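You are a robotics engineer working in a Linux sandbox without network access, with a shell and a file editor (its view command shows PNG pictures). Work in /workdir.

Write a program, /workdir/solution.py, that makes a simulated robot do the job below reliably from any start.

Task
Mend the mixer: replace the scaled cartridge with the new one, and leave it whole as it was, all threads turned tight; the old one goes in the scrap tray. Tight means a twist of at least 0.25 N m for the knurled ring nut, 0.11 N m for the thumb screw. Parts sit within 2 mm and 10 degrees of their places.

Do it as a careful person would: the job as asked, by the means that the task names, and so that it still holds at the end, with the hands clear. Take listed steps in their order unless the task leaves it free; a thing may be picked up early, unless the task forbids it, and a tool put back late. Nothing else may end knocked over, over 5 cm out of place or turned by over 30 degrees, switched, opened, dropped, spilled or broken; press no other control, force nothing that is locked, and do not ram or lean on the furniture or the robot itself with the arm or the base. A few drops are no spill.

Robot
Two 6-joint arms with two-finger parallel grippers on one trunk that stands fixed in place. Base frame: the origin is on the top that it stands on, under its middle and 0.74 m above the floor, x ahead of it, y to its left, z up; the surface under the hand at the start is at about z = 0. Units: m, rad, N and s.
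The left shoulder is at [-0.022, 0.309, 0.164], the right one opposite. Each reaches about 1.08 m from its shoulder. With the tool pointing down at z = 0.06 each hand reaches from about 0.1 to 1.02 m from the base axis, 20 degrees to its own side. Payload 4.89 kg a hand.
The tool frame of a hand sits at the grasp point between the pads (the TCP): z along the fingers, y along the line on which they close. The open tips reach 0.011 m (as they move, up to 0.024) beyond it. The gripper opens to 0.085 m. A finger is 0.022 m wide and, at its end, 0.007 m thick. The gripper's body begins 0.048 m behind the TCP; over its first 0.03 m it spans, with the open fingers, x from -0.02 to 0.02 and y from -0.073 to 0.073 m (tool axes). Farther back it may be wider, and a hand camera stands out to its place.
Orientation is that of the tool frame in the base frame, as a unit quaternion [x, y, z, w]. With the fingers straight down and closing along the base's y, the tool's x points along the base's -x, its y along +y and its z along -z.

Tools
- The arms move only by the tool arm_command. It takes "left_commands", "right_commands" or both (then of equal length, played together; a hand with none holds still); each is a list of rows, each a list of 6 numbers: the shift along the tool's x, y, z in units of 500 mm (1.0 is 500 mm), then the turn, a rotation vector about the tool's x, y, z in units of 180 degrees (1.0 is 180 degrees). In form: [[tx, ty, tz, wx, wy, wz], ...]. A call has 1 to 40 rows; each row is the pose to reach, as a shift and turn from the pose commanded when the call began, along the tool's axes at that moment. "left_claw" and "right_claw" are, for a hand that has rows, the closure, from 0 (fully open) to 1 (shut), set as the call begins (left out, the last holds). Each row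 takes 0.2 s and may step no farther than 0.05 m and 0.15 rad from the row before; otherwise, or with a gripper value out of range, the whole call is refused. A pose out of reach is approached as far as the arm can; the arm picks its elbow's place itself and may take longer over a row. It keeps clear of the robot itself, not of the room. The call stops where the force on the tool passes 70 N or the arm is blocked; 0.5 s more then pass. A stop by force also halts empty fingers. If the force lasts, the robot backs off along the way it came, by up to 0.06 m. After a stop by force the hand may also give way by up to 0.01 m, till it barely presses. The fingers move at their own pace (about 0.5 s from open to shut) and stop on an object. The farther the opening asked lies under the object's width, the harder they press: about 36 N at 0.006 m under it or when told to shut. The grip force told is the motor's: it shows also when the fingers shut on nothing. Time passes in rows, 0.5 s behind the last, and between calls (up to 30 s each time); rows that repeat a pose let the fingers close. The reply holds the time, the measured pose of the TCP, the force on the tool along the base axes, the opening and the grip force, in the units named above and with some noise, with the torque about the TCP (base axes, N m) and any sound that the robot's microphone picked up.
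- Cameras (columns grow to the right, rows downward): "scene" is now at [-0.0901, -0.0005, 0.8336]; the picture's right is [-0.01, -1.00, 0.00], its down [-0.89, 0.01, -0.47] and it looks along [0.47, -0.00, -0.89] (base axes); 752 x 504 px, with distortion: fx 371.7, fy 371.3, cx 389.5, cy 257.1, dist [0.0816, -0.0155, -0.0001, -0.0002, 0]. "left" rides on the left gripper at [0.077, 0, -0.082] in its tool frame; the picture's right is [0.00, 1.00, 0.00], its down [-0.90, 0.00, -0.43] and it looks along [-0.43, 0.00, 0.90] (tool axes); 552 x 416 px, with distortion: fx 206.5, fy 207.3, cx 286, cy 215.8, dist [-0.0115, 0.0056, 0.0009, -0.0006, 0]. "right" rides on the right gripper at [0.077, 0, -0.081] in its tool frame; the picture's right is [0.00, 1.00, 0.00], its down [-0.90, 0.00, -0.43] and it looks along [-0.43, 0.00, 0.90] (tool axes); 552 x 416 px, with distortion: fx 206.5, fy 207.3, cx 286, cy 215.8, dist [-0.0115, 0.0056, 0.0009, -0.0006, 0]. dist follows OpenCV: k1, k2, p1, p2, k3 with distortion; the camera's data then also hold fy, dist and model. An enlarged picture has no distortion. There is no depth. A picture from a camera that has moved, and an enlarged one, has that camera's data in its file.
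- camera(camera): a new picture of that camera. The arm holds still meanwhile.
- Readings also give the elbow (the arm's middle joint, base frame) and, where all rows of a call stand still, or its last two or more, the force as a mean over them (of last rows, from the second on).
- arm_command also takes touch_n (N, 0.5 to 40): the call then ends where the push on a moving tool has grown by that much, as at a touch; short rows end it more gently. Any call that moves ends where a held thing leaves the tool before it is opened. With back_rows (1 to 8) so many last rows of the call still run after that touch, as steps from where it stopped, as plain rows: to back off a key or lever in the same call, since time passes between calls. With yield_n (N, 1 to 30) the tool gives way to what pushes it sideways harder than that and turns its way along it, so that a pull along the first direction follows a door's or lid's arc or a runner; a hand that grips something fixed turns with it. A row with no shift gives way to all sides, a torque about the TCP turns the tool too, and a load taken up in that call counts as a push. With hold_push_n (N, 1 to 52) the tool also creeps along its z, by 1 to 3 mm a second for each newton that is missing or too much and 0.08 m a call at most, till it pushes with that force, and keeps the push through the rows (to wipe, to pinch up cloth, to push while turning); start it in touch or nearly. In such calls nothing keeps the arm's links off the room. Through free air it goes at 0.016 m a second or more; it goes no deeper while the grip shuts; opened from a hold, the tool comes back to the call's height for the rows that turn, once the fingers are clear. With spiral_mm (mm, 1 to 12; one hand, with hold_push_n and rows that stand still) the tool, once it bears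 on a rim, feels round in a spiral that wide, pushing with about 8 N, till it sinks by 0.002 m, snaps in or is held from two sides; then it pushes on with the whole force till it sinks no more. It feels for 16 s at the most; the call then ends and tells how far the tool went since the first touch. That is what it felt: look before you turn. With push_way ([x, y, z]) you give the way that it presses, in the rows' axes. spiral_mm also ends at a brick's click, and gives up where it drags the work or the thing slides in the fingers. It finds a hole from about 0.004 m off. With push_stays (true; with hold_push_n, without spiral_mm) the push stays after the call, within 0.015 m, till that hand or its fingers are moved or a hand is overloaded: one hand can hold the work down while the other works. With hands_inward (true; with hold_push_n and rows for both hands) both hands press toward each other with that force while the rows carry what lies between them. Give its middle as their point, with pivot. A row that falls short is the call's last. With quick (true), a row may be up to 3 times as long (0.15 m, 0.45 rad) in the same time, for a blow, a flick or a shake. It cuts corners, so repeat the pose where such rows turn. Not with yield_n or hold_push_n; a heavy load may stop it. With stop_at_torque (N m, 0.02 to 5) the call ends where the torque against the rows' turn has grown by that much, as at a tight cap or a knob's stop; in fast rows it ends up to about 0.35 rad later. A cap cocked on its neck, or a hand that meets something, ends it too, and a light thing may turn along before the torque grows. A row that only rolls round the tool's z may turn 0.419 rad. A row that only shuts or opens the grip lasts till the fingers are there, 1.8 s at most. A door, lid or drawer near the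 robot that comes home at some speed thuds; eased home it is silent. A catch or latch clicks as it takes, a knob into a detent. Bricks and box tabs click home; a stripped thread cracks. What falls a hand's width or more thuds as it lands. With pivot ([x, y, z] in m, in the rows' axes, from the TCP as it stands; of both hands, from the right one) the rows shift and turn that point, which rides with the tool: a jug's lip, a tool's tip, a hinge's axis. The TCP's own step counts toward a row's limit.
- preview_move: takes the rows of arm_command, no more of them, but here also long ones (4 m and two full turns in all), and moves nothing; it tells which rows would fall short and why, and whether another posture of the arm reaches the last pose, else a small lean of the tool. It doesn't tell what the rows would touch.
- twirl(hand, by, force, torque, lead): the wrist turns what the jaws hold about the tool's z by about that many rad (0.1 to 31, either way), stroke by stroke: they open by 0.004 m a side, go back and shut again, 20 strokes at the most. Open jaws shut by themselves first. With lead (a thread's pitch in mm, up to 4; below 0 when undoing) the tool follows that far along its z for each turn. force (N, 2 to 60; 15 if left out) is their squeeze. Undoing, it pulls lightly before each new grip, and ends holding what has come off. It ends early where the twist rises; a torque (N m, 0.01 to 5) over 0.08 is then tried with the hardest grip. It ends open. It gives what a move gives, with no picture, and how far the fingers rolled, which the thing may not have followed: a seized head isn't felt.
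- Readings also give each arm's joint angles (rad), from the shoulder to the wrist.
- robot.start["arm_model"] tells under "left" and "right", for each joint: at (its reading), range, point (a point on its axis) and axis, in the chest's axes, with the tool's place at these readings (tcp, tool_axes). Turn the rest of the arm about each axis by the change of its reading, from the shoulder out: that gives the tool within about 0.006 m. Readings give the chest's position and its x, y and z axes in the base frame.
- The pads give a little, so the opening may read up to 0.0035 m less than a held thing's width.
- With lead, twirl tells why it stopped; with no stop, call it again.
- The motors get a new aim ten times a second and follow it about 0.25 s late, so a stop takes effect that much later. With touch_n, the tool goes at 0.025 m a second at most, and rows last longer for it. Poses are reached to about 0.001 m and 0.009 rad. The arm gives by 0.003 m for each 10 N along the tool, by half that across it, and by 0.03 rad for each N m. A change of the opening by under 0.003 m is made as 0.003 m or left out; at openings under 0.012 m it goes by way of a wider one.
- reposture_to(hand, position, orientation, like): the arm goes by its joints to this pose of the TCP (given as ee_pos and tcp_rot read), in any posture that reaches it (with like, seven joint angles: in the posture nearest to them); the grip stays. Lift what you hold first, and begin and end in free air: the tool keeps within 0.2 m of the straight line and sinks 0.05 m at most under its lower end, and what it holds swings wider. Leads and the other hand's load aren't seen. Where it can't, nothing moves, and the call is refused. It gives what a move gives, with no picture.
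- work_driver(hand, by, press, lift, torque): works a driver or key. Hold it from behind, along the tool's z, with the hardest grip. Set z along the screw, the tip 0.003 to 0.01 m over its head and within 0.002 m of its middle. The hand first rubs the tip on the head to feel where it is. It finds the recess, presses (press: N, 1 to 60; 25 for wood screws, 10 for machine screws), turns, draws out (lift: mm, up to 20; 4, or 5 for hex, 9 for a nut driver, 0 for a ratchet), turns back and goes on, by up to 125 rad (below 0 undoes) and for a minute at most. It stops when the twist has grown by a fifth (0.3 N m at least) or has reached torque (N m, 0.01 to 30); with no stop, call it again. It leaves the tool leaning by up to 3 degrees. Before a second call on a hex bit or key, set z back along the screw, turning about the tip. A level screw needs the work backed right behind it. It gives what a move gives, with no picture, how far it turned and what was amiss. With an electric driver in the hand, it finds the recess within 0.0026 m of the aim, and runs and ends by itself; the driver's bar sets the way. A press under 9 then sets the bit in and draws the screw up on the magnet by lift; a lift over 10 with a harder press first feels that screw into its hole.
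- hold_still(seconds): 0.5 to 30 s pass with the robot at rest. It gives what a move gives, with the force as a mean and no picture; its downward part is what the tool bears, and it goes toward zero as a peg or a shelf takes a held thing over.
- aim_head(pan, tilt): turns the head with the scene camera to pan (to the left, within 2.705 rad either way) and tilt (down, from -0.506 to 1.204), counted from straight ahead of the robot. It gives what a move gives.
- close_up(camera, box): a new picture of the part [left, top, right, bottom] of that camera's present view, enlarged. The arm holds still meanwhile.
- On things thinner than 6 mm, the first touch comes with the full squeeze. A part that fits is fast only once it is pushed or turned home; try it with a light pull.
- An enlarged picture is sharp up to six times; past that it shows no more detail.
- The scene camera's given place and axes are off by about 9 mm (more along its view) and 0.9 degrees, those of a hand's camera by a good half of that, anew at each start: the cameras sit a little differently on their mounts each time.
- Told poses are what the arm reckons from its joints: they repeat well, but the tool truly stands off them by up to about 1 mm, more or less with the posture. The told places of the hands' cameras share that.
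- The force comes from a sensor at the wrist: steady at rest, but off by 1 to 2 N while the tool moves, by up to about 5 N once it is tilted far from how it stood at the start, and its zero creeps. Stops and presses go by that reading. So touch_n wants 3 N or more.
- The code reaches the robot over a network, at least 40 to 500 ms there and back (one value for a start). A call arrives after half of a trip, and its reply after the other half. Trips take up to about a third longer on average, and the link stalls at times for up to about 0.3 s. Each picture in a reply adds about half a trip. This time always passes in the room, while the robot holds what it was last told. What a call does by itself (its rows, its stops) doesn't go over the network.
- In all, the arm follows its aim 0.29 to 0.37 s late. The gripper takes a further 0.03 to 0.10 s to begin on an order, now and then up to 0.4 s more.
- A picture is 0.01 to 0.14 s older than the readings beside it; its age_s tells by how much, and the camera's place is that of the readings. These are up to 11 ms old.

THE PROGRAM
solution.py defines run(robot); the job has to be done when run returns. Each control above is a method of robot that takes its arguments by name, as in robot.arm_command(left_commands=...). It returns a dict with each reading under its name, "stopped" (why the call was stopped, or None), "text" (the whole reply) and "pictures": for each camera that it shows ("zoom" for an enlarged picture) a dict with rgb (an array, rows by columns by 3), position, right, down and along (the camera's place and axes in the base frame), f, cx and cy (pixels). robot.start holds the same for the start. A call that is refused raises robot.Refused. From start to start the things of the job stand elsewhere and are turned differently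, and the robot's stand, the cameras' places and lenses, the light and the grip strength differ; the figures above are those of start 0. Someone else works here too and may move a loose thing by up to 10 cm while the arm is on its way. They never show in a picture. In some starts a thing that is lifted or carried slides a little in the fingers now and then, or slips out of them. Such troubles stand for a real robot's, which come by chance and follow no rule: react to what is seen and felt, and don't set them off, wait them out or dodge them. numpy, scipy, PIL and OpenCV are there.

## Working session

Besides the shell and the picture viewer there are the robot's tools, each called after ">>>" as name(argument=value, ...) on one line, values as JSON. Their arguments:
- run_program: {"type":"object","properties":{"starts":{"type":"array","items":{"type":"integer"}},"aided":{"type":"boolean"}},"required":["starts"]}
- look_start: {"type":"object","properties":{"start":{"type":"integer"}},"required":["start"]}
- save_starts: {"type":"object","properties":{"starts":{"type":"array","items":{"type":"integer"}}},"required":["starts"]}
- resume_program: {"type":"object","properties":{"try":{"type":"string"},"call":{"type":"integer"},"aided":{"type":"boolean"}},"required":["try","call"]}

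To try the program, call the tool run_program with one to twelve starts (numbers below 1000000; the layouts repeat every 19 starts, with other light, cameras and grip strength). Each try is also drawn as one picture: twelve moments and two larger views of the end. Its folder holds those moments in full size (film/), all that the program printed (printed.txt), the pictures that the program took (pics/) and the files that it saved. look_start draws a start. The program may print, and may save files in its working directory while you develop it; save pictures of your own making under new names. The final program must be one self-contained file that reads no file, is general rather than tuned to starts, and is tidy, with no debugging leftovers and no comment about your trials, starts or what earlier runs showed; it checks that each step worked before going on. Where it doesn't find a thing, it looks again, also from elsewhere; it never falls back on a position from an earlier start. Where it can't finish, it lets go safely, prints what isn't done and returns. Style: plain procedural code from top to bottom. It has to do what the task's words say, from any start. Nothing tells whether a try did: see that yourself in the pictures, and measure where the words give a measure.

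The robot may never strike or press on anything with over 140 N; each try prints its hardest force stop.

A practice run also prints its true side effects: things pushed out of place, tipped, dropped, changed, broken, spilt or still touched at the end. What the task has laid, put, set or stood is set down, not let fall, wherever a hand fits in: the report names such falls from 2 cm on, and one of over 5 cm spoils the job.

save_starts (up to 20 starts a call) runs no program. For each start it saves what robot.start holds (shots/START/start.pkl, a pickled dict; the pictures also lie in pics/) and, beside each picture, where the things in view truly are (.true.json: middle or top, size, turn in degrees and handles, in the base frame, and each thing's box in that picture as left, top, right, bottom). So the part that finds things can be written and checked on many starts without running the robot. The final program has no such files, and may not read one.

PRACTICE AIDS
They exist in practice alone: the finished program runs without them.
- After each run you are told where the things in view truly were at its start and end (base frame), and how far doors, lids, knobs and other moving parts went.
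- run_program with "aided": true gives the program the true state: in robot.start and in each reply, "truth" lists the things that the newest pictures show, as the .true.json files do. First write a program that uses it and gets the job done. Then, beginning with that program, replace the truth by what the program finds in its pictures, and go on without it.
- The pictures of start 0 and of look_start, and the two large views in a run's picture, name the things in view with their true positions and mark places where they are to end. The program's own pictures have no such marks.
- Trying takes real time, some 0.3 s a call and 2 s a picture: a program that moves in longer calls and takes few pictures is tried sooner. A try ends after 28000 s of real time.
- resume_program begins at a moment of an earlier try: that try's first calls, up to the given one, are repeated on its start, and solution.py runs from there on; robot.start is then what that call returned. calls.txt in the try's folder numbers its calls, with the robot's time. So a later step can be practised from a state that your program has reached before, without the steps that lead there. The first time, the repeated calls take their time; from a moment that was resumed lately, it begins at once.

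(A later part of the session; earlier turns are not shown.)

```bash
cd /workdir; cat src/a_vision.py src/b_things.py
```

```text
import math

import cv2
import numpy as np
from scipy.ndimage import map_coordinates
from scipy.spatial.transform import Rotation

UP = np.array([0.0, 0.0, 1.0])
FLIP = np.diag([-1.0, 1.0, -1.0, 1.0])

state = {}  # the robot, its last reading, its cameras' mounts and what it holds
where = {}  # the frames of the things that are not in a hand


class Setback(Exception):
    """A step did not work."""


# ---------------------------------------------------------------- frames

def frame(x=0.0, y=0.0, z=0.0, yaw=0.0, pitch=0.0, roll=0.0):
    T = np.eye(4)
    T[:3, :3] = Rotation.from_euler('ZYX', [yaw, pitch, roll]).as_matrix()
    T[:3, 3] = x, y, z
    return T


def carry(T, points):
    return np.asarray(points, float) @ T[:3, :3].T + T[:3, 3]


def yaw_of(T):
    return math.atan2(-T[0, 1], T[1, 1])


def lean_of(T):
    """How far a tool leans from straight down, counted with its camera's side going up."""
    return math.atan2(T[2, 0], -T[2, 2])


def near(angle, to, period=2 * math.pi):
    """The equivalent of an angle that lies nearest to another."""
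    return angle + period * round((to - angle) / period)


# ---------------------------------------------------------------- outlines
# An outline has one row for each edge point: place, tangent, and the normals of the two faces that meet there.

def circle(radius, z, face=1.0, count=48, side=1.0):
    a = (np.arange(count) + 0.5) * 2 * math.pi / count
    out = np.c_[np.cos(a), np.sin(a), 0 * a]
    return np.c_[radius * out + z * UP, np.cross(UP, out), side * out, np.tile(face * UP, (count, 1))]


def barrel(radius, low, high, count):
    """The lines along a cylinder's side, of which only those at its silhouette show."""
    turns, half = np.arange(20) * math.pi / 10, math.pi / 20
    return np.array([(radius * math.cos(a), radius * math.sin(a), z, 0, 0, 1, math.cos(a - half), math.sin(a - half), 0, math.cos(a + half), math.sin(a + half), 0)
                     for a in turns for z in low + (np.arange(count) + 0.5) / count * (high - low)])


def lines(points, z, gap, face=1.0, closed=True, trim=0.0):
    points = np.c_[points, np.full(len(points), z)]
    rows = []
    for a, b in list(zip(points, np.roll(points, -1, 0)))[:len(points) - (not closed)]:
        length = np.linalg.norm(b - a)
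        along = (b - a) / length
        count = max(2, int((length - 2 * trim) / gap + 0.37))
        for s in trim + (np.arange(count) + 0.5) / count * (length - 2 * trim):
            rows.append(np.r_[a + s * along, along, np.cross(along, UP), face * UP])
    return np.array(rows)


def oblong(half_x, half_y, z, gap, face=1.0, trim=0.0):
    return lines([(half_x, -half_y), (half_x, half_y), (-half_x, half_y), (-half_x, -half_y)], z, gap, face, trim=trim)


def moved(T, outline):
    out = (outline.reshape(-1, 4, 3) @ T[:3, :3].T).reshape(-1, 12)
    out[:, :3] += T[:3, 3]
    return out


def facing(pic, outline):
    """Which edge points show: those that border a face turned to the camera, and on a smooth side those where it turns away."""
    view, one, other = pic['position'] - outline[..., :3], outline[..., 6:9], outline[..., 9:12]
    first, second = (view * one).sum(-1) > 0, (view * other).sum(-1) > 0
    return np.where((one * other).sum(-1) > 0.5, first != second, first | second)


# ---------------------------------------------------------------- pictures

def camera_frame(pic):
    T = np.eye(4)
    T[:3] = np.c_[pic['right'], pic['down'], pic['along'], pic['position']]
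    return T


def corrected(pic, fix):
    """The picture with its camera shifted and turned by fix, given along the camera's own axes."""
    T = camera_frame(pic)
    axes = T[:3, :3] @ Rotation.from_rotvec(fix[3:]).as_matrix()
    return dict(pic, position=T[:3, 3] + T[:3, :3] @ fix[:3], right=axes[:, 0], down=axes[:, 1], along=axes[:, 2])


def project(pic, points):
    d = np.asarray(points, float) - pic['position']
    depth = np.maximum(d @ pic['along'], 1e-3)
    x, y = d @ pic['right'] / depth, d @ pic['down'] / depth
    if 'dist' in pic:
        k1, k2, p1, p2, k3 = pic['dist']
        r2 = np.minimum(x * x + y * y, 4.0)
        gain = 1 + r2 * (k1 + r2 * (k2 + r2 * k3))
        x, y = x * gain + 2 * p1 * x * y + p2 * (r2 + 2 * x * x), y * gain + p1 * (r2 + 2 * y * y) + 2 * p2 * x * y
    return np.stack([pic['cx'] + pic['f'] * x, pic['cy'] + pic.get('fy', pic['f']) * y], -1)


def pixel_size(pic, points):
    return np.maximum((np.asarray(points) - pic['position']) @ pic['along'], 1e-3) / pic['f']


def tones(pic, blur):
    """The picture's logarithm, so that edges count alike in light and in shade."""
    return cv2.GaussianBlur(np.log(pic['rgb'].astype(np.float32) + 25), (0, 0), blur)


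def normals(pic, outline):
    pixels = project(pic, outline[..., :3])
    along = project(pic, outline[..., :3] + 1e-4 * outline[..., 3:6]) - pixels
    along /= np.linalg.norm(along, axis=-1, keepdims=True) + 1e-12
    return pixels, np.stack([along[..., 1], -along[..., 0]], -1)


def inside(pic, pixels, margin=2):
    rows, columns = pic['rgb'].shape[:2]
    return (pixels[..., 0] > margin) & (pixels[..., 0] < columns - 1 - margin) & (pixels[..., 1] > margin) & (pixels[..., 1] < rows - 1 - margin)


def pick_pixels(image, pixels):
    u = np.clip(np.rint(pixels[..., 0]), 0, image.shape[1] - 1).astype(int)
    v = np.clip(np.rint(pixels[..., 1]), 0, image.shape[0] - 1).astype(int)
    return image[v, u]


def edge_field(pic, spread):
    """Edge directions as doubled angles, of length near 1 on a clear edge, spread over so many pixels."""
    image = tones(pic, max(0.7, 0.3 * spread))
    slope = cv2.Sobel(image, cv2.CV_32F, 1, 0) / 8 + 1j * cv2.Sobel(image, cv2.CV_32F, 0, 1) / 8
    power, doubled = (abs(slope) ** 2).sum(2), (slope ** 2).sum(2)
    doubled /= power + (0.045 / max(1.0, 0.4 * spread)) ** 2
    return cv2.GaussianBlur(doubled.real, (0, 0), 0.5 * spread) + 1j * cv2.GaussianBlur(doubled.imag, (0, 0), 0.5 * spread)


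def sweep(pic, outline, poses, places, step, count=1, apart=0.02):
    """The best matches (score, frame) of an outline in any of these poses, shifted to any of these places."""
    places = np.c_[places, np.zeros(len(places))]
    field = edge_field(pic, max(1.0, step / np.median(pixel_size(pic, places + poses[0][:3, 3]))))
    scores = np.zeros((len(poses), len(places)))
    for i, T in enumerate(poses):
        edges = moved(T, outline)
        for first in range(0, len(places), 2000):
            rows = np.repeat(edges[None], len(places[first:first + 2000]), 0)
            rows[..., :3] += places[first:first + 2000, None]
            shown = facing(pic, rows)
            pixels, across = normals(pic, rows)
            match = (pick_pixels(field, pixels) * (across[..., 0] - 1j * across[..., 1]) ** 2).real
            scores[i, first:first + 2000] = (match * shown * inside(pic, pixels)).sum(1) / np.maximum(shown.sum(1), 1)
    best = []
    for _ in range(count):
        i, j = np.unravel_index(np.argmax(scores), scores.shape)
        best.append((scores[i, j], frame(*places[j]) @ poses[i]))
        scores[:, np.linalg.norm(places - places[j], axis=1) < apart] = -1
    return best


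def grid(middle, half, step):
    side = np.arange(-round(half / step), round(half / step) + 1) * step
    return np.stack(np.meshgrid(side, side), -1).reshape(-1, 2) + np.asarray(middle)[:2]


def search(pic, outline, z, places, step, yaws):
    """The best match (score, frame) of an upright outline: a rough sweep, then a fine one round its best few."""
    turns = (yaws[1] - yaws[0]) * np.linspace(-0.6, 0.6, 5) if len(yaws) > 1 else [0]
    rough = sweep(pic, outline[::2], [frame(z=z, yaw=yaw) for yaw in yaws], places, step, 5, 3 * step)
    fine = [sweep(pic, outline, [frame(z=z, yaw=yaw_of(T) + turn) for turn in turns], grid(T[:2, 3], step, step / 3), step / 3)[0] for _, T in rough]
    return max(fine, key=lambda match: match[0])


def coloured(pic, colour):
    """Which pixels have a colour, told by comparing them with the table as that camera shows it."""
    r, g, b = ((cv2.GaussianBlur(pic['rgb'].astype(np.float32), (0, 0), 0.8) + 4) / pic['table']).transpose(2, 0, 1)
    return {'red': (r > 2 * g) & (r > 2 * b), 'blue': (b > 1.5 * r) & (b > 1.18 * g) & (b > 0.25), 'brass': (r > 2.9 * b) & (g > 1.8 * b) & (r > 1.2 * g),
            'table': (abs(b / r - 1) < 0.17) & (abs(g / r - 1) < 0.12) & (g > 0.55)}[colour]


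def edges_near(pic, image, outline, reach):
    """For each edge point, the likeliest edge within reach across it: its pixel, the way across and its clearness."""
    pixels, across = normals(pic, outline)
    span = np.maximum(reach / pixel_size(pic, outline[:, :3]), 1.5)
    steps = np.linspace(-1.25, 1.25, 41)
    along = np.c_[-across[:, 1], across[:, 0]] * np.clip(0.0005 / pixel_size(pic, outline[:, :3]), 0.7, 3)[:, None]
    probes = pixels[:, None] + steps[None, :, None] * span[:, None, None] * across[:, None]
    profile = sum(np.stack([map_coordinates(image[..., c], (probes + k * along[:, None])[..., ::-1].transpose(2, 0, 1), order=1, mode='nearest')
                            for c in range(3)], -1) for k in (-1, 0, 1)) / 3
    slope = np.linalg.norm(np.gradient(profile, axis=1), axis=-1) / (span[:, None] * (steps[1] - steps[0]))
    peak = (slope[:, 1:-1] >= slope[:, :-2]) & (slope[:, 1:-1] > slope[:, 2:])
    clear = slope ** 2 / (slope ** 2 + 0.04 ** 2)
    at = np.argmax(peak * (np.sqrt(slope) * clear * np.exp(-0.5 * (steps / 0.7) ** 2))[:, 1:-1], 1) + 1
    k = np.arange(len(at))
    a, b, c = slope[k, at - 1], slope[k, at], slope[k, at + 1]
    offset = (steps[at] + (steps[1] - steps[0]) * np.clip(0.5 * (a - c) / np.minimum(a - 2 * b + c, -1e-9), -0.5, 0.5)) * span
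    return pixels + offset[:, None] * across, across, clear[k, at] * peak[k, at - 1] * inside(pic, pixels)


def fit(views, guess, leeway, reaches=(0.003, 0.002, 0.001, 0.0007)):
    """Fits the numbers q so that the outlines of views(q), a list of (picture, outline), lie on edges.

    Returns q and the share of the outlines that was found.
    """
    guess, leeway = np.asarray(guess, float), np.asarray(leeway, float)
    images = [tones(pic, 1.0) for pic, _ in views(guess)]
    free, unit = np.zeros(len(guess)), np.eye(len(guess))

    def gaps(free):
        return np.concatenate([((project(pic, edges[shown, :3]) - pixels) * across).sum(1) * pixel_size(pic, edges[shown, :3])
                               for (pic, edges), (shown, pixels, across, _) in zip(views(guess + free * leeway), found)])

    for reach in reaches:
        found = []
        for (pic, edges), image in zip(views(guess + free * leeway), images):
            shown = facing(pic, edges) & inside(pic, project(pic, edges[:, :3]))
            found.append((shown, *edges_near(pic, image, edges[shown], reach)))
        clear, gap, step = np.concatenate([entry[3] for entry in found]), gaps(free), 0 * free
        slopes = np.stack([(gaps(free + 0.01 * way) - gap) / 0.01 for way in unit], 1)
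        for _ in range(8):
            weighted = slopes.T * clear / (1 + ((gap + slopes @ step) / (0.4 * reach)) ** 2) / 0.0008 ** 2
            step = np.linalg.solve(weighted @ slopes + unit, -weighted @ gap - free)
        free = free + step
    last = views(guess + free * leeway)
    tolerance = max(0.0005, 0.7 * np.median(pixel_size(last[0][0], last[0][1][:, :3])))
    return guess + free * leeway, (clear * (abs(gaps(free)) < tolerance)).sum() / sum(facing(*view).sum() for view in last)


# ---------------------------------------------------------------- the things of the job
# A thing's frame lies at its foot, on its axis, with x along the spout, the blade or the arrow.
# edges: its outline; blocks: boxes that hold it; seat: the height of its foot on the mixer;
# grasp: the height of the TCP over its foot; width and opening: the jaws on it and round it.

def block(x, y, z):
    return np.array([x, y, z], float).T


def column(half, low, high):
    return block((-half, half), (-half, half), (low, high))


def tongue(start, end, half, z, gap, face=1.0):
    return lines([(start, -half), (end, -half), (end, half), (start, half)], z, gap, face, closed=False, trim=0.003)


RIVETS = [moved(frame(x, y), circle(0.0035, 0.0125, count=8)) for x in (-0.056, 0.056) for y in (-0.046, 0.046)]
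CARTRIDGE = {
    'edges': np.vstack([oblong(0.00495, 0.00495, 0.0836, 0.0012, trim=0.0008), circle(0.0025, 0.084, count=8), circle(0.0127, 0.0617, count=32),
                        circle(0.0126, 0.05, -1, 32), circle(0.0171, 0.05, count=32), circle(0.0172, 0.014, -1, 32), circle(0.0172, 0.0065, -1, 32)]),
    'blocks': [column(0.0175, 0, 0.084)], 'turns': 1,
    'seat': 0.111, 'entry': 0.049, 'push': 15, 'grasp': 0.0775, 'width': 0.026, 'opening': 0.05}
BASE = {'blocks': [block((-x, x), (-y, y), (0, 0.25)) for x, y in ((0.078, 0.045), (0.064, 0.064), (0.045, 0.078))]}
THINGS = {
    'left base': BASE,
    'right base': BASE,
    'wall': {'blocks': [block((0, 0.5), (-2, 2), (0, 2))]},
    'trunk': {'blocks': [block((-0.1, 0.075), (-0.055, 0.055), (0, 0.1))]},
    'mixer': {
        'edges': np.vstack([oblong(0.07, 0.06, 0.01, 0.008, trim=0.004), *RIVETS, oblong(0.029, 0.029, 0.15, 0.008, trim=0.007),
                            tongue(0.034, 0.14, 0.022, 0.125, 0.01)]),
        'blocks': [block((-0.07, 0.07), (-0.06, 0.06), (0, 0.01)), column(0.03, 0, 0.15), column(0.021, 0.15, 0.16),
                   block((0, 0.142), (-0.023, 0.023), (0.085, 0.13))]},
    'leaflet': {
        'edges': moved(frame(-0.022, 0, 0.133, pitch=-1.055), oblong(0.1525, 0.21, 0, 0.02)),
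        'blocks': [block((0.0125 * k - 0.097, 0.097), (-0.21, 0.21), (0, 0.0222 * (k + 1))) for k in range(12)]},
    'scrap tray': {
        'edges': oblong(0.075, 0.055, 0.032, 0.008, trim=0.006), 'turns': 36, 'colour': 'red',
        'blocks': [block((x, x + 0.004), (-0.055, 0.055), (0, 0.032)) for x in (-0.075, 0.071)]
        + [block((-0.075, 0.075), (y, y + 0.004), (0, 0.032)) for y in (-0.055, 0.051)]},
    'thumb screw': {
        'edges': circle(0.0103, 0.024, count=32),
        'blocks': [column(0.0105, 0.013, 0.024)], 'turns': 1,
        'seat': 0.187, 'entry': 0.013, 'push': 4, 'grasp': 0.0395, 'width': 0.0208, 'opening': 0.034,
        'pitch': 0.0008, 'thread': 0.0032, 'drag': 0.06, 'twists': (0.2, 0.16, 0.13)},
    'lever': {
        'edges': np.vstack([oblong(0.0252, 0.021, 0.025, 0.004, trim=0.006), tongue(0.026, 0.1055, 0.017, 0.0205, 0.005)]),
        'blocks': [block((-0.026, 0.026), (-0.022, 0.022), (0, 0.025)), column(0.0105, 0.025, 0.04), block((0, 0.106), (-0.017, 0.017), (0.01, 0.023))],
        'turns': 36, 'seat': 0.175, 'entry': 0.021, 'push': 10, 'grasp': 0.026, 'width': 0.044, 'opening': 0.064},
    'shroud': {
        'edges': np.vstack([circle(0.0281, 0.021), circle(0.0139, 0.021, count=32), circle(0.0285, 0, -1)]),
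        'blocks': [column(0.029, 0, 0.021)], 'turns': 1,
        'seat': 0.15, 'entry': 0.015, 'push': 10, 'grasp': 0.0245, 'width': 0.058, 'opening': 0.076},
    'ring nut': {
        'edges': np.vstack([circle(0.0244, 0.013), circle(0.0136, 0.013, count=32), circle(0.0245, 0, -1)]),
        'blocks': [column(0.0255, 0, 0.013)], 'turns': 1, 'colour': 'brass',
        'seat': 0.152, 'entry': 0.013, 'push': 6, 'grasp': 0.0235, 'width': 0.0505, 'opening': 0.066,
        'pitch': 0.0015, 'thread': 0.0045, 'drag': 0.12, 'twists': (0.38, 0.33, 0.28)},
    'old cartridge': CARTRIDGE,
    'new cartridge': dict(CARTRIDGE, colour='blue')}


# A part that has fallen may lie in other ways. Each such lie is a thing of its own, with its frame under the point
# where it is pinched and y along the jaws. rest: the part's frame in that one; next: the lie that it is tipped into.

SOLIDS = {
    'cartridge': np.vstack([circle(0.0172, 0.0065, -1, 24), circle(0.0172, 0.014, 0, 24), circle(0.0171, 0.05, count=24), circle(0.0127, 0.0617, count=16),
                            barrel(0.0172, 0.007, 0.049, 14), barrel(0.0127, 0.053, 0.061, 2), barrel(0.006, 0.066, 0.083, 6)]),
    'ring nut': np.vstack([circle(0.0244, 0.013, count=40), circle(0.0136, 0.013, 1, 24, 0), circle(0.0245, 0, -1, 40), circle(0.021, 0, -1, 32, 0),
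                           circle(0.0136, 0.0105, -1, 24, 0), barrel(0.0248, 0, 0.013, 4)]),
    'shroud': np.vstack([circle(0.0281, 0.021, count=40), circle(0.0139, 0.021, 1, 24, 0), circle(0.0285, 0, -1, 40),
                         circle(0.0139, 0.018, -1, 24, 0), barrel(0.0285, 0, 0.02, 6)]),
    'thumb screw': np.vstack([circle(0.0103, 0.024, count=24), circle(0.0103, 0.013, -1, 24), circle(0.0025, 0, -1, 8),
                              barrel(0.0104, 0.0135, 0.0235, 6), barrel(0.0025, 0, 0.008, 6)]),
    'lever': np.vstack([oblong(0.0252, 0.021, 0.025, 0.004, trim=0.006), oblong(0.0252, 0.021, 0, 0.004, -1, trim=0.006),
                        tongue(0.026, 0.1055, 0.017, 0.0205, 0.005), tongue(0.026, 0.1055, 0.017, 0.0125, 0.005, -1)])}
LIES = [  # part, lie, pitch, roll, pinched point, its height, width there, next lie
    ('old cartridge', 'lying', -90, 0, (0, 0, 0.035), 0.0172, 0.0345, None),
    ('new cartridge', 'lying', -90, 0, (0, 0, 0.035), 0.0172, 0.0345, ''),
    ('ring nut', 'on edge', -90, 0, (0, 0, 0.011), 0.025, 0.0505, ''),
    ('ring nut', 'upside down', 180, 0, (0, 0, 0.001), 0.012, 0.0505, 'on edge'),
    ('shroud', 'on edge', -90, 0, (0, 0, 0.013), 0.0287, 0.058, ''),
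    ('shroud', 'upside down', 180, 0, (0, 0, 0.008), 0.013, 0.058, 'on edge'),
    ('thumb screw', 'lying', -59, 0, (0, 0, 0.024), 0.0145, 0.0208, ''),
    ('thumb screw', 'on edge', -90, 0, (0, 0, 0.024), 0.0104, 0.0208, ''),
    ('thumb screw', 'upside down', 180, 0, (0, 0, 0.013), 0.011, 0.0208, 'on edge'),
    ('lever', 'on end', -90, 0, (0.07, 0, 0.0165), 0.0955, 0.0345, ''),
    ('lever', 'upside down', 180, 0, (0.048, 0, 0.0125), 0.0125, 0.0345, 'on end'),
    ('lever', 'on its left', 180, 90, (0.055, 0, 0.0165), 0.022, 0.008, 'on end'),
    ('lever', 'on its right', 180, -90, (0.055, 0, 0.0165), 0.022, 0.008, 'on end')]
PADS = 0.013  # from the TCP to the point of the pads about which the tool leans


def corners(box):
    """Every combination of the x, y and z that a block lists."""
    return np.stack(np.meshgrid(*box.T), -1).reshape(-1, 3)


def add_lie(part, words, pitch, roll, pinch, height, width, following):
    rest = frame(z=height, pitch=math.radians(pitch), roll=math.radians(roll)) @ frame(*np.negative(pinch))
    edges = moved(rest, SOLIDS['cartridge' if 'cartridge' in part else part])
    boxes = [carry(rest, corners(box)) for box in THINGS[part]['blocks']]
    thing = THINGS[f'{part} {words}'] = {
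        'part': part, 'rest': rest, 'edges': edges[np.maximum(edges[:, 8], edges[:, 11]) > -0.75], 'blocks': [np.array([box.min(0), box.max(0)]) for box in boxes],
        'turns': 1 if words == 'upside down' and part != 'lever' else 36, 'grasp': height + PADS, 'width': width, 'opening': width + 0.02}
    if 'colour' in THINGS[part]:
        thing['colour'] = THINGS[part]['colour']
    if following is not None:
        thing['next'] = f'{part} {following}'.strip()


for entry in LIES:
    add_lie(*entry)


def lies(part):
    """The ways in which a part can rest on the table."""
    return [name for name, thing in THINGS.items() if thing.get('part', name) == part and name != 'thumb screw']


def lie_of(part):
    return next((name for name in where if THINGS[name].get('part', name) == part), None)


def middle_of(name):
    return carry(where[name], THINGS[name]['edges'][:, :3].mean(0))


def unhidden(pic, outline, T, blocks):
    """The edge points that none of these blocks, given in the frame T, hides from the camera."""
    points, eye = carry(np.linalg.inv(T), outline[:, :3]), carry(np.linalg.inv(T), pic['position'])
    free = np.ones(len(points), bool)
    for low, high in blocks:
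        a, b = (low + 0.0015 - points) / (eye - points + 1e-9), (high - 0.0015 - points) / (eye - points + 1e-9)
        enter, leave = np.minimum(a, b).max(1), np.maximum(a, b).min(1)
        free &= (enter > leave) | (enter < 0)
    return free


def room(balls, without=(), floor=0.0):
    """The least gap between any of these balls (x, y, z, radius) and the things that stand higher than floor."""
    gaps = [1.0]
    for name in where.keys() - set(without):
        centres = carry(np.linalg.inv(where[name]), balls[:, :3])
        for low, high in THINGS[name]['blocks']:
            if where[name][2, 3] + high[2] > floor:
                gaps.append((np.linalg.norm(np.maximum(np.maximum(low - centres, centres - high), 0), axis=1) - balls[:, 3]).min())
    return min(gaps)


def ground(place):
    """The height that a part rests at: on the table, in the tray, or partly or wholly on the mixer's plate."""
    beside_plate = np.linalg.norm(np.maximum(abs(carry(np.linalg.inv(where['mixer']), (*place[:2], 0))[:2]) - (0.07, 0.06), 0))
    return 0.004 if in_tray(place) else 0.01 * max(1 - beside_plate / 0.03, 0)


def in_tray(place):
    return 'scrap tray' in where and all(abs(carry(np.linalg.inv(where['scrap tray']), (*place[:2], 0))[:2]) < (0.066, 0.046))


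def hull(name, T):
    """Points, as balls of no size, that cover a part in the frame T."""
    points = np.vstack([corners(np.linspace(low, high, 4)) for low, high in THINGS[name]['blocks']])
    return np.c_[carry(T, points), np.zeros(len(points))]


def seat(name):
    return where['mixer'] @ frame(z=THINGS[name]['seat'])


def on_mixer(name):
    return name in where and where[name][2, 3] > 0.1
```

```bash
cd /workdir; cat src/c_motion.py
```

```text
# ---------------------------------------------------------------- the arms
# A stand is a tool pose about an arm's base, with the jaws level: heading, reach, height, yaw and lean.

SIDE = {'left': 1.0, 'right': -1.0}
OFFSET = 0.1345  # how far the tool passes beside the arm's first axis
PARKED = {'left': (-1.57, 0.15, 0.6, -1.57, 0), 'right': (1.57, 0.15, 0.6, 1.57, 0)}
POST = (-0.08, 0.0)  # the post that carries the head
HIGHER, TURNED = np.eye(5)[2:4]
STILL = [0.0] * 6
STROKE = 5.6


def call(control, **arguments):
    reply = getattr(state['robot'], control)(**arguments)
    if 'left_ee_pos' in reply:
        state['reading'] = reply
    return reply


def read(hand, what):
    return np.array(state['reading'][f'{hand}_{what}'], float)


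def tool(hand):
    T = frame(*read(hand, 'ee_pos'))
    T[:3, :3] = Rotation.from_quat(read(hand, 'tcp_rot')).as_matrix()
    return T


def stand_at(hand, place, yaw=None, lean=0.0):
    away = np.asarray(place[:2]) - state['bases'][hand]
    radius = max(np.linalg.norm(away), OFFSET)
    heading = math.atan2(away[1], away[0]) + SIDE[hand] * math.asin(OFFSET / radius)
    return np.array([heading, math.sqrt(radius ** 2 - OFFSET ** 2), place[2], heading if yaw is None else near(yaw, heading), lean])


def stand_of(hand, T):
    return stand_at(hand, T[:3, 3], yaw_of(T), lean_of(T))


def stand_now(hand):
    stand, joints = stand_of(hand, tool(hand)), read(hand, 'joint angles')
    stand[3] = near(stand[3], SIDE[hand] * (joints[6] - joints[0]))
    return stand


def stand_frame(hand, stand):
    heading, reach, z, yaw, lean = stand
    return frame(*state['bases'][hand], z, heading) @ frame(reach, -SIDE[hand] * OFFSET, 0, yaw - heading, lean) @ FLIP


def arm_balls(hand, T, opening):
    """Balls that cover the fingers (the first eight), the gripper, its camera, the wrist and the forearm's end, with the tool at T."""
    half = opening / 2
    fingers = [(0, side * y, z, radius) for side in (-1, 1)
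               for y, z, radius in ((half + 0.003, 0.012, 0.012), (half + 0.006, -0.008, 0.013), (half + 0.014, -0.032, 0.018), (0.05, -0.064, 0.024))]
    gripper = np.array(fingers + [(0, 0, -0.09, 0.04), (0, 0, -0.14, 0.045), (0, 0, -0.2, 0.045), (0.077, 0, -0.09, 0.035), (0, 0, -0.242, 0.05)])
    wrist = np.array([(0, 0, 0, 0.05), (0, 0.07, 0, 0.05), (0, 0.14, 0, 0.05), (-0.1, 0.13, 0.03, 0.05), (-0.2, 0.13, 0.06, 0.055)])
    centre = carry(T, gripper[-1, :3])
    plane = frame(yaw=stand_at(hand, centre)[0])
    back = np.cross(plane[:3, 1], T[:3, 2])
    joint = frame(*(centre + 0.1 * back / np.linalg.norm(back))) @ plane
    return np.r_[np.c_[carry(T, gripper[:, :3]), gripper[:, 3]], np.c_[carry(joint, wrist[:, :3] * (1, SIDE[hand], 1)), wrist[:, 3]]]


def arm_room(hand, T, opening, without=(), floor=0.0):
    """The least gap round the arm with the tool at T, or none where the wrist's turn is used up or more than the fingers is at the table."""
    balls, stand = arm_balls(hand, T, opening), stand_of(hand, T)
    if abs(stand[3] - stand[0]) > 2.85 or (balls[8:, 2] - balls[8:, 3]).min() < floor + 0.005:
        return 0.0
    return room(balls, [hand + ' base', *without], floor)


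def order(hand, rows, opening=None, **options):
    """One arm command. Raises a Setback where the arm runs into something or loses what it holds."""
    options[hand + '_commands'] = [[float(value) for value in row] for row in rows]
    if opening is not None:
        options[hand + '_claw'] = 1 - opening / 0.085
    stopped = call('arm_command', **options)['stopped'] or ''
    if state['held'] and state['held']['hand'] == hand and not holds(hand, state['held']['name']):
        name, state['held'] = state['held']['name'], None
        state['lost'][THINGS[name].get('part', name)] = read(hand, 'ee_pos')
        raise Setback(f'the {name} slipped out of the fingers')
    if stopped and 'asked' not in stopped and 'left the tool' not in stopped and 'spiral_mm' not in options:
        raise Setback(stopped)
    return bool(stopped)


def holds(hand, name):
    return -0.004 < read(hand, 'width') - THINGS[name]['width'] < 0.003


def jaws(hand, opening):
    order(hand, [STILL] * 2, opening)


def rows_to(hand, frames):
    """The rows that lead through these frames, with turns that run on past half a circle."""
    rows, last = [], np.array([0, 0, 0, 1.0])
    for T in np.linalg.inv(tool(hand)) @ np.array(frames):
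        turn = Rotation.from_matrix(T[:3, :3]).as_quat()
        last = turn if turn @ last > 0 else -turn
        sine = np.linalg.norm(last[:3]) + 1e-12
        rows.append(np.r_[T[:3, 3] / 0.5, last[:3] / sine * 2 * math.atan2(sine, last[3]) / math.pi])
    return np.array(rows)


def play(hand, frames, opening=None, **options):
    """Leads the tool through these frames. Tells whether a touch ended it."""
    while frames:
        rows = rows_to(hand, frames[:40])
        count = 1 + np.argmax(np.r_[np.linalg.norm(rows[:-1, 3:], axis=1) > 0.94, True])
        if order(hand, rows[:count], opening, **options):
            return True
        frames = frames[count:]
    return False


def straight(start, end, step):
    shift, turn = end[:3, 3] - start[:3, 3], Rotation.from_matrix(end[:3, :3] @ start[:3, :3].T).as_rotvec()
    count = max(1, math.ceil(np.linalg.norm(shift) / step), math.ceil(np.linalg.norm(turn) / 0.12))
    frames = [frame(*(start[:3, 3] + shift * k / count)) for k in range(1, count + 1)]
    for k, T in enumerate(frames, 1):
        T[:3, :3] = Rotation.from_rotvec(turn * k / count).as_matrix() @ start[:3, :3]
    return frames


def stands_between(hand, start, end, direct):
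    """Stands, a row apart, that lead round the arm's base and round the head's post, with the tool upright on the way."""
    shares, upright = np.linspace(0, 1, 25)[:, None], np.array([1, 1, 1, 1, direct])
    for bulge in np.arange(0, 1, 0.1):
        swing = SIDE[hand] * bulge * np.sin(math.pi * shares) * (1, 0, 0, 1, 0)
        stands = np.vstack([start, (start + shares * (end - start) + swing) * upright, end])
        places = np.array([stand_frame(hand, stand)[:2, 3] for stand in stands])
        gaps = np.linalg.norm(places - POST, axis=1)
        if gaps.min() > min(0.2, gaps[0], gaps[-1]) - 0.01:
            break
    steps = np.maximum(np.linalg.norm(np.diff(places, axis=0), axis=1) / 0.034, abs(np.diff(stands[:, 3:], axis=0)).sum(1) / 0.135)
    rows = np.cumsum(np.r_[0, steps + 1e-6])
    return np.stack([np.interp(np.linspace(0, rows[-1], 1 + math.ceil(rows[-1])), rows, values) for values in stands.T], 1)


def route(hand, end, opening):
    """The frames that lead to a stand, up over whatever is on the way and down again."""
    start, held = stand_now(hand), state['held']
    load = held if held and held['hand'] == hand else None
    ends = np.array([read(hand, 'ee_pos')[:2], stand_frame(hand, end)[:2, 3]])
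    direct = max(abs(start[4]), abs(end[4])) < 0.15 or abs(end - start)[[0, 1, 3, 4]].max() < 0.25
    short = direct and math.dist(*ends) < 0.03
    stands, needed = stands_between(hand, start, end, direct), []
    for stand in stands:
        T = stand_frame(hand, stand * (1 - HIGHER))
        balls = np.vstack([arm_balls(hand, T, max(read(hand, 'width'), opening or 0))] + ([hull(load['name'], T @ load['grasp'])] if load else []))
        z = min(start[2], end[2]) if short else 0.11 - (balls[:, 2] - balls[:, 3]).min()
        margin = 0.004 if short else min(0.02 + 0.3 * np.linalg.norm(ends - T[:2, 3], axis=1).min(), 0.045)
        while z < 0.61 and room(balls + (0, 0, z, 0), [hand + ' base']) < margin:
            z += 0.006
        shoulder = carry(frame(*state['bases'][hand], 0, stand[0]), [(0, -SIDE[hand] * OFFSET, 0.164)])
        if z > 0.61 or room(np.c_[shoulder, [0.085]], [hand + ' base']) < 0:
            raise Setback(f'something stands in the way of the {hand} arm')
        needed.append(z)
    needed = np.r_[start[2], np.maximum(needed[:-1], needed[1:]), end[2]]
    needed = np.maximum(needed[:-1], needed[1:])
    heights = np.minimum(np.maximum.accumulate(needed), np.maximum.accumulate(needed[::-1])[::-1])
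    stands[:, 2] = (heights - 0.024 * np.abs(np.arange(len(stands))[:, None] - np.arange(len(stands)))).max(1)
    frames = [stand_frame(hand, stand) for stand in stands]
    return straight(tool(hand), frames[0], 0.04) + frames[1:] + straight(frames[-1], stand_frame(hand, end), 0.04)


def parked(hand):
    return np.abs(stand_now(hand) - PARKED[hand]).max() < 0.05


def make_way(hand):
    other = 'left' if hand == 'right' else 'right'
    if not parked(other):
        travel(other, PARKED[other])


def travel(hand, end, opening=None):
    """Goes to a stand, once the other arm is out of the way."""
    if end is not PARKED[hand]:
        make_way(hand)
    frames = route(hand, np.array(end, float), opening)
    goal = frames[-1]
    play(hand, frames + [goal] * 2, opening)
    if np.linalg.norm(read(hand, 'ee_pos') - goal[:3, 3]) > 0.003:
        play(hand, straight(tool(hand), goal, 0.02) + [goal] * 2)
    if np.linalg.norm(read(hand, 'ee_pos') - goal[:3, 3]) > 0.005:
        raise Setback(f'the {hand} hand cannot reach where it should go')


def park():
    for hand in SIDE:
        if not parked(hand):
            travel(hand, PARKED[hand])


def in_reach(hand, end, opening):
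    """Tells whether the hand can go to a stand from a little over it."""
    make_way(hand)
    try:
        rows = rows_to(hand, route(hand, end + 0.045 * HIGHER, opening) + [stand_frame(hand, end)])
    except Setback:
        return False
    return 'every row is in reach' in call('preview_move', **{hand + '_commands': rows[::-1 - len(rows) // 40][::-1].tolist()})['text']


def lower(hand, goal, gentle=0.0, beyond=0.0):
    """Feels its way down to the frame goal, slowly over the last part. Returns how far over it the tool ended."""
    start = tool(hand)
    height = start[2, 3] - goal[2, 3]
    top, slow, end = frame(z=max(height - 0.004, gentle)) @ goal, frame(z=gentle) @ goal, frame(z=-beyond) @ goal
    frames = straight(start, top, 0.004) + straight(top, slow, 0.005) + straight(slow, end, 0.0015)
    play(hand, frames, touch_n=4)
    return read(hand, 'ee_pos')[2] - goal[2, 3]


def rows_for(rise, roll, count):
    return [[0, 0, -rise * k / count / 0.5, 0, 0, roll * k / count / math.pi] for k in range(1, count + 1)]


def lift(hand, height, opening=None):
    order(hand, rows_to(hand, straight(tool(hand), frame(z=height) @ tool(hand), 0.0125)), opening)


def bring_to_centre(hand):
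    """Shuts the jaws on a part of the mixer, and lets the hand follow its pull until it bears no more sideways."""
    before = tool(hand)
    jaws(hand, 0)
    pull = (np.linalg.inv(before) @ tool(hand))[1, 3]
    if abs(pull) > 0.0006:
        order(hand, [[0, pull / 0.5, 0, 0, 0, 0]] * 2)
```

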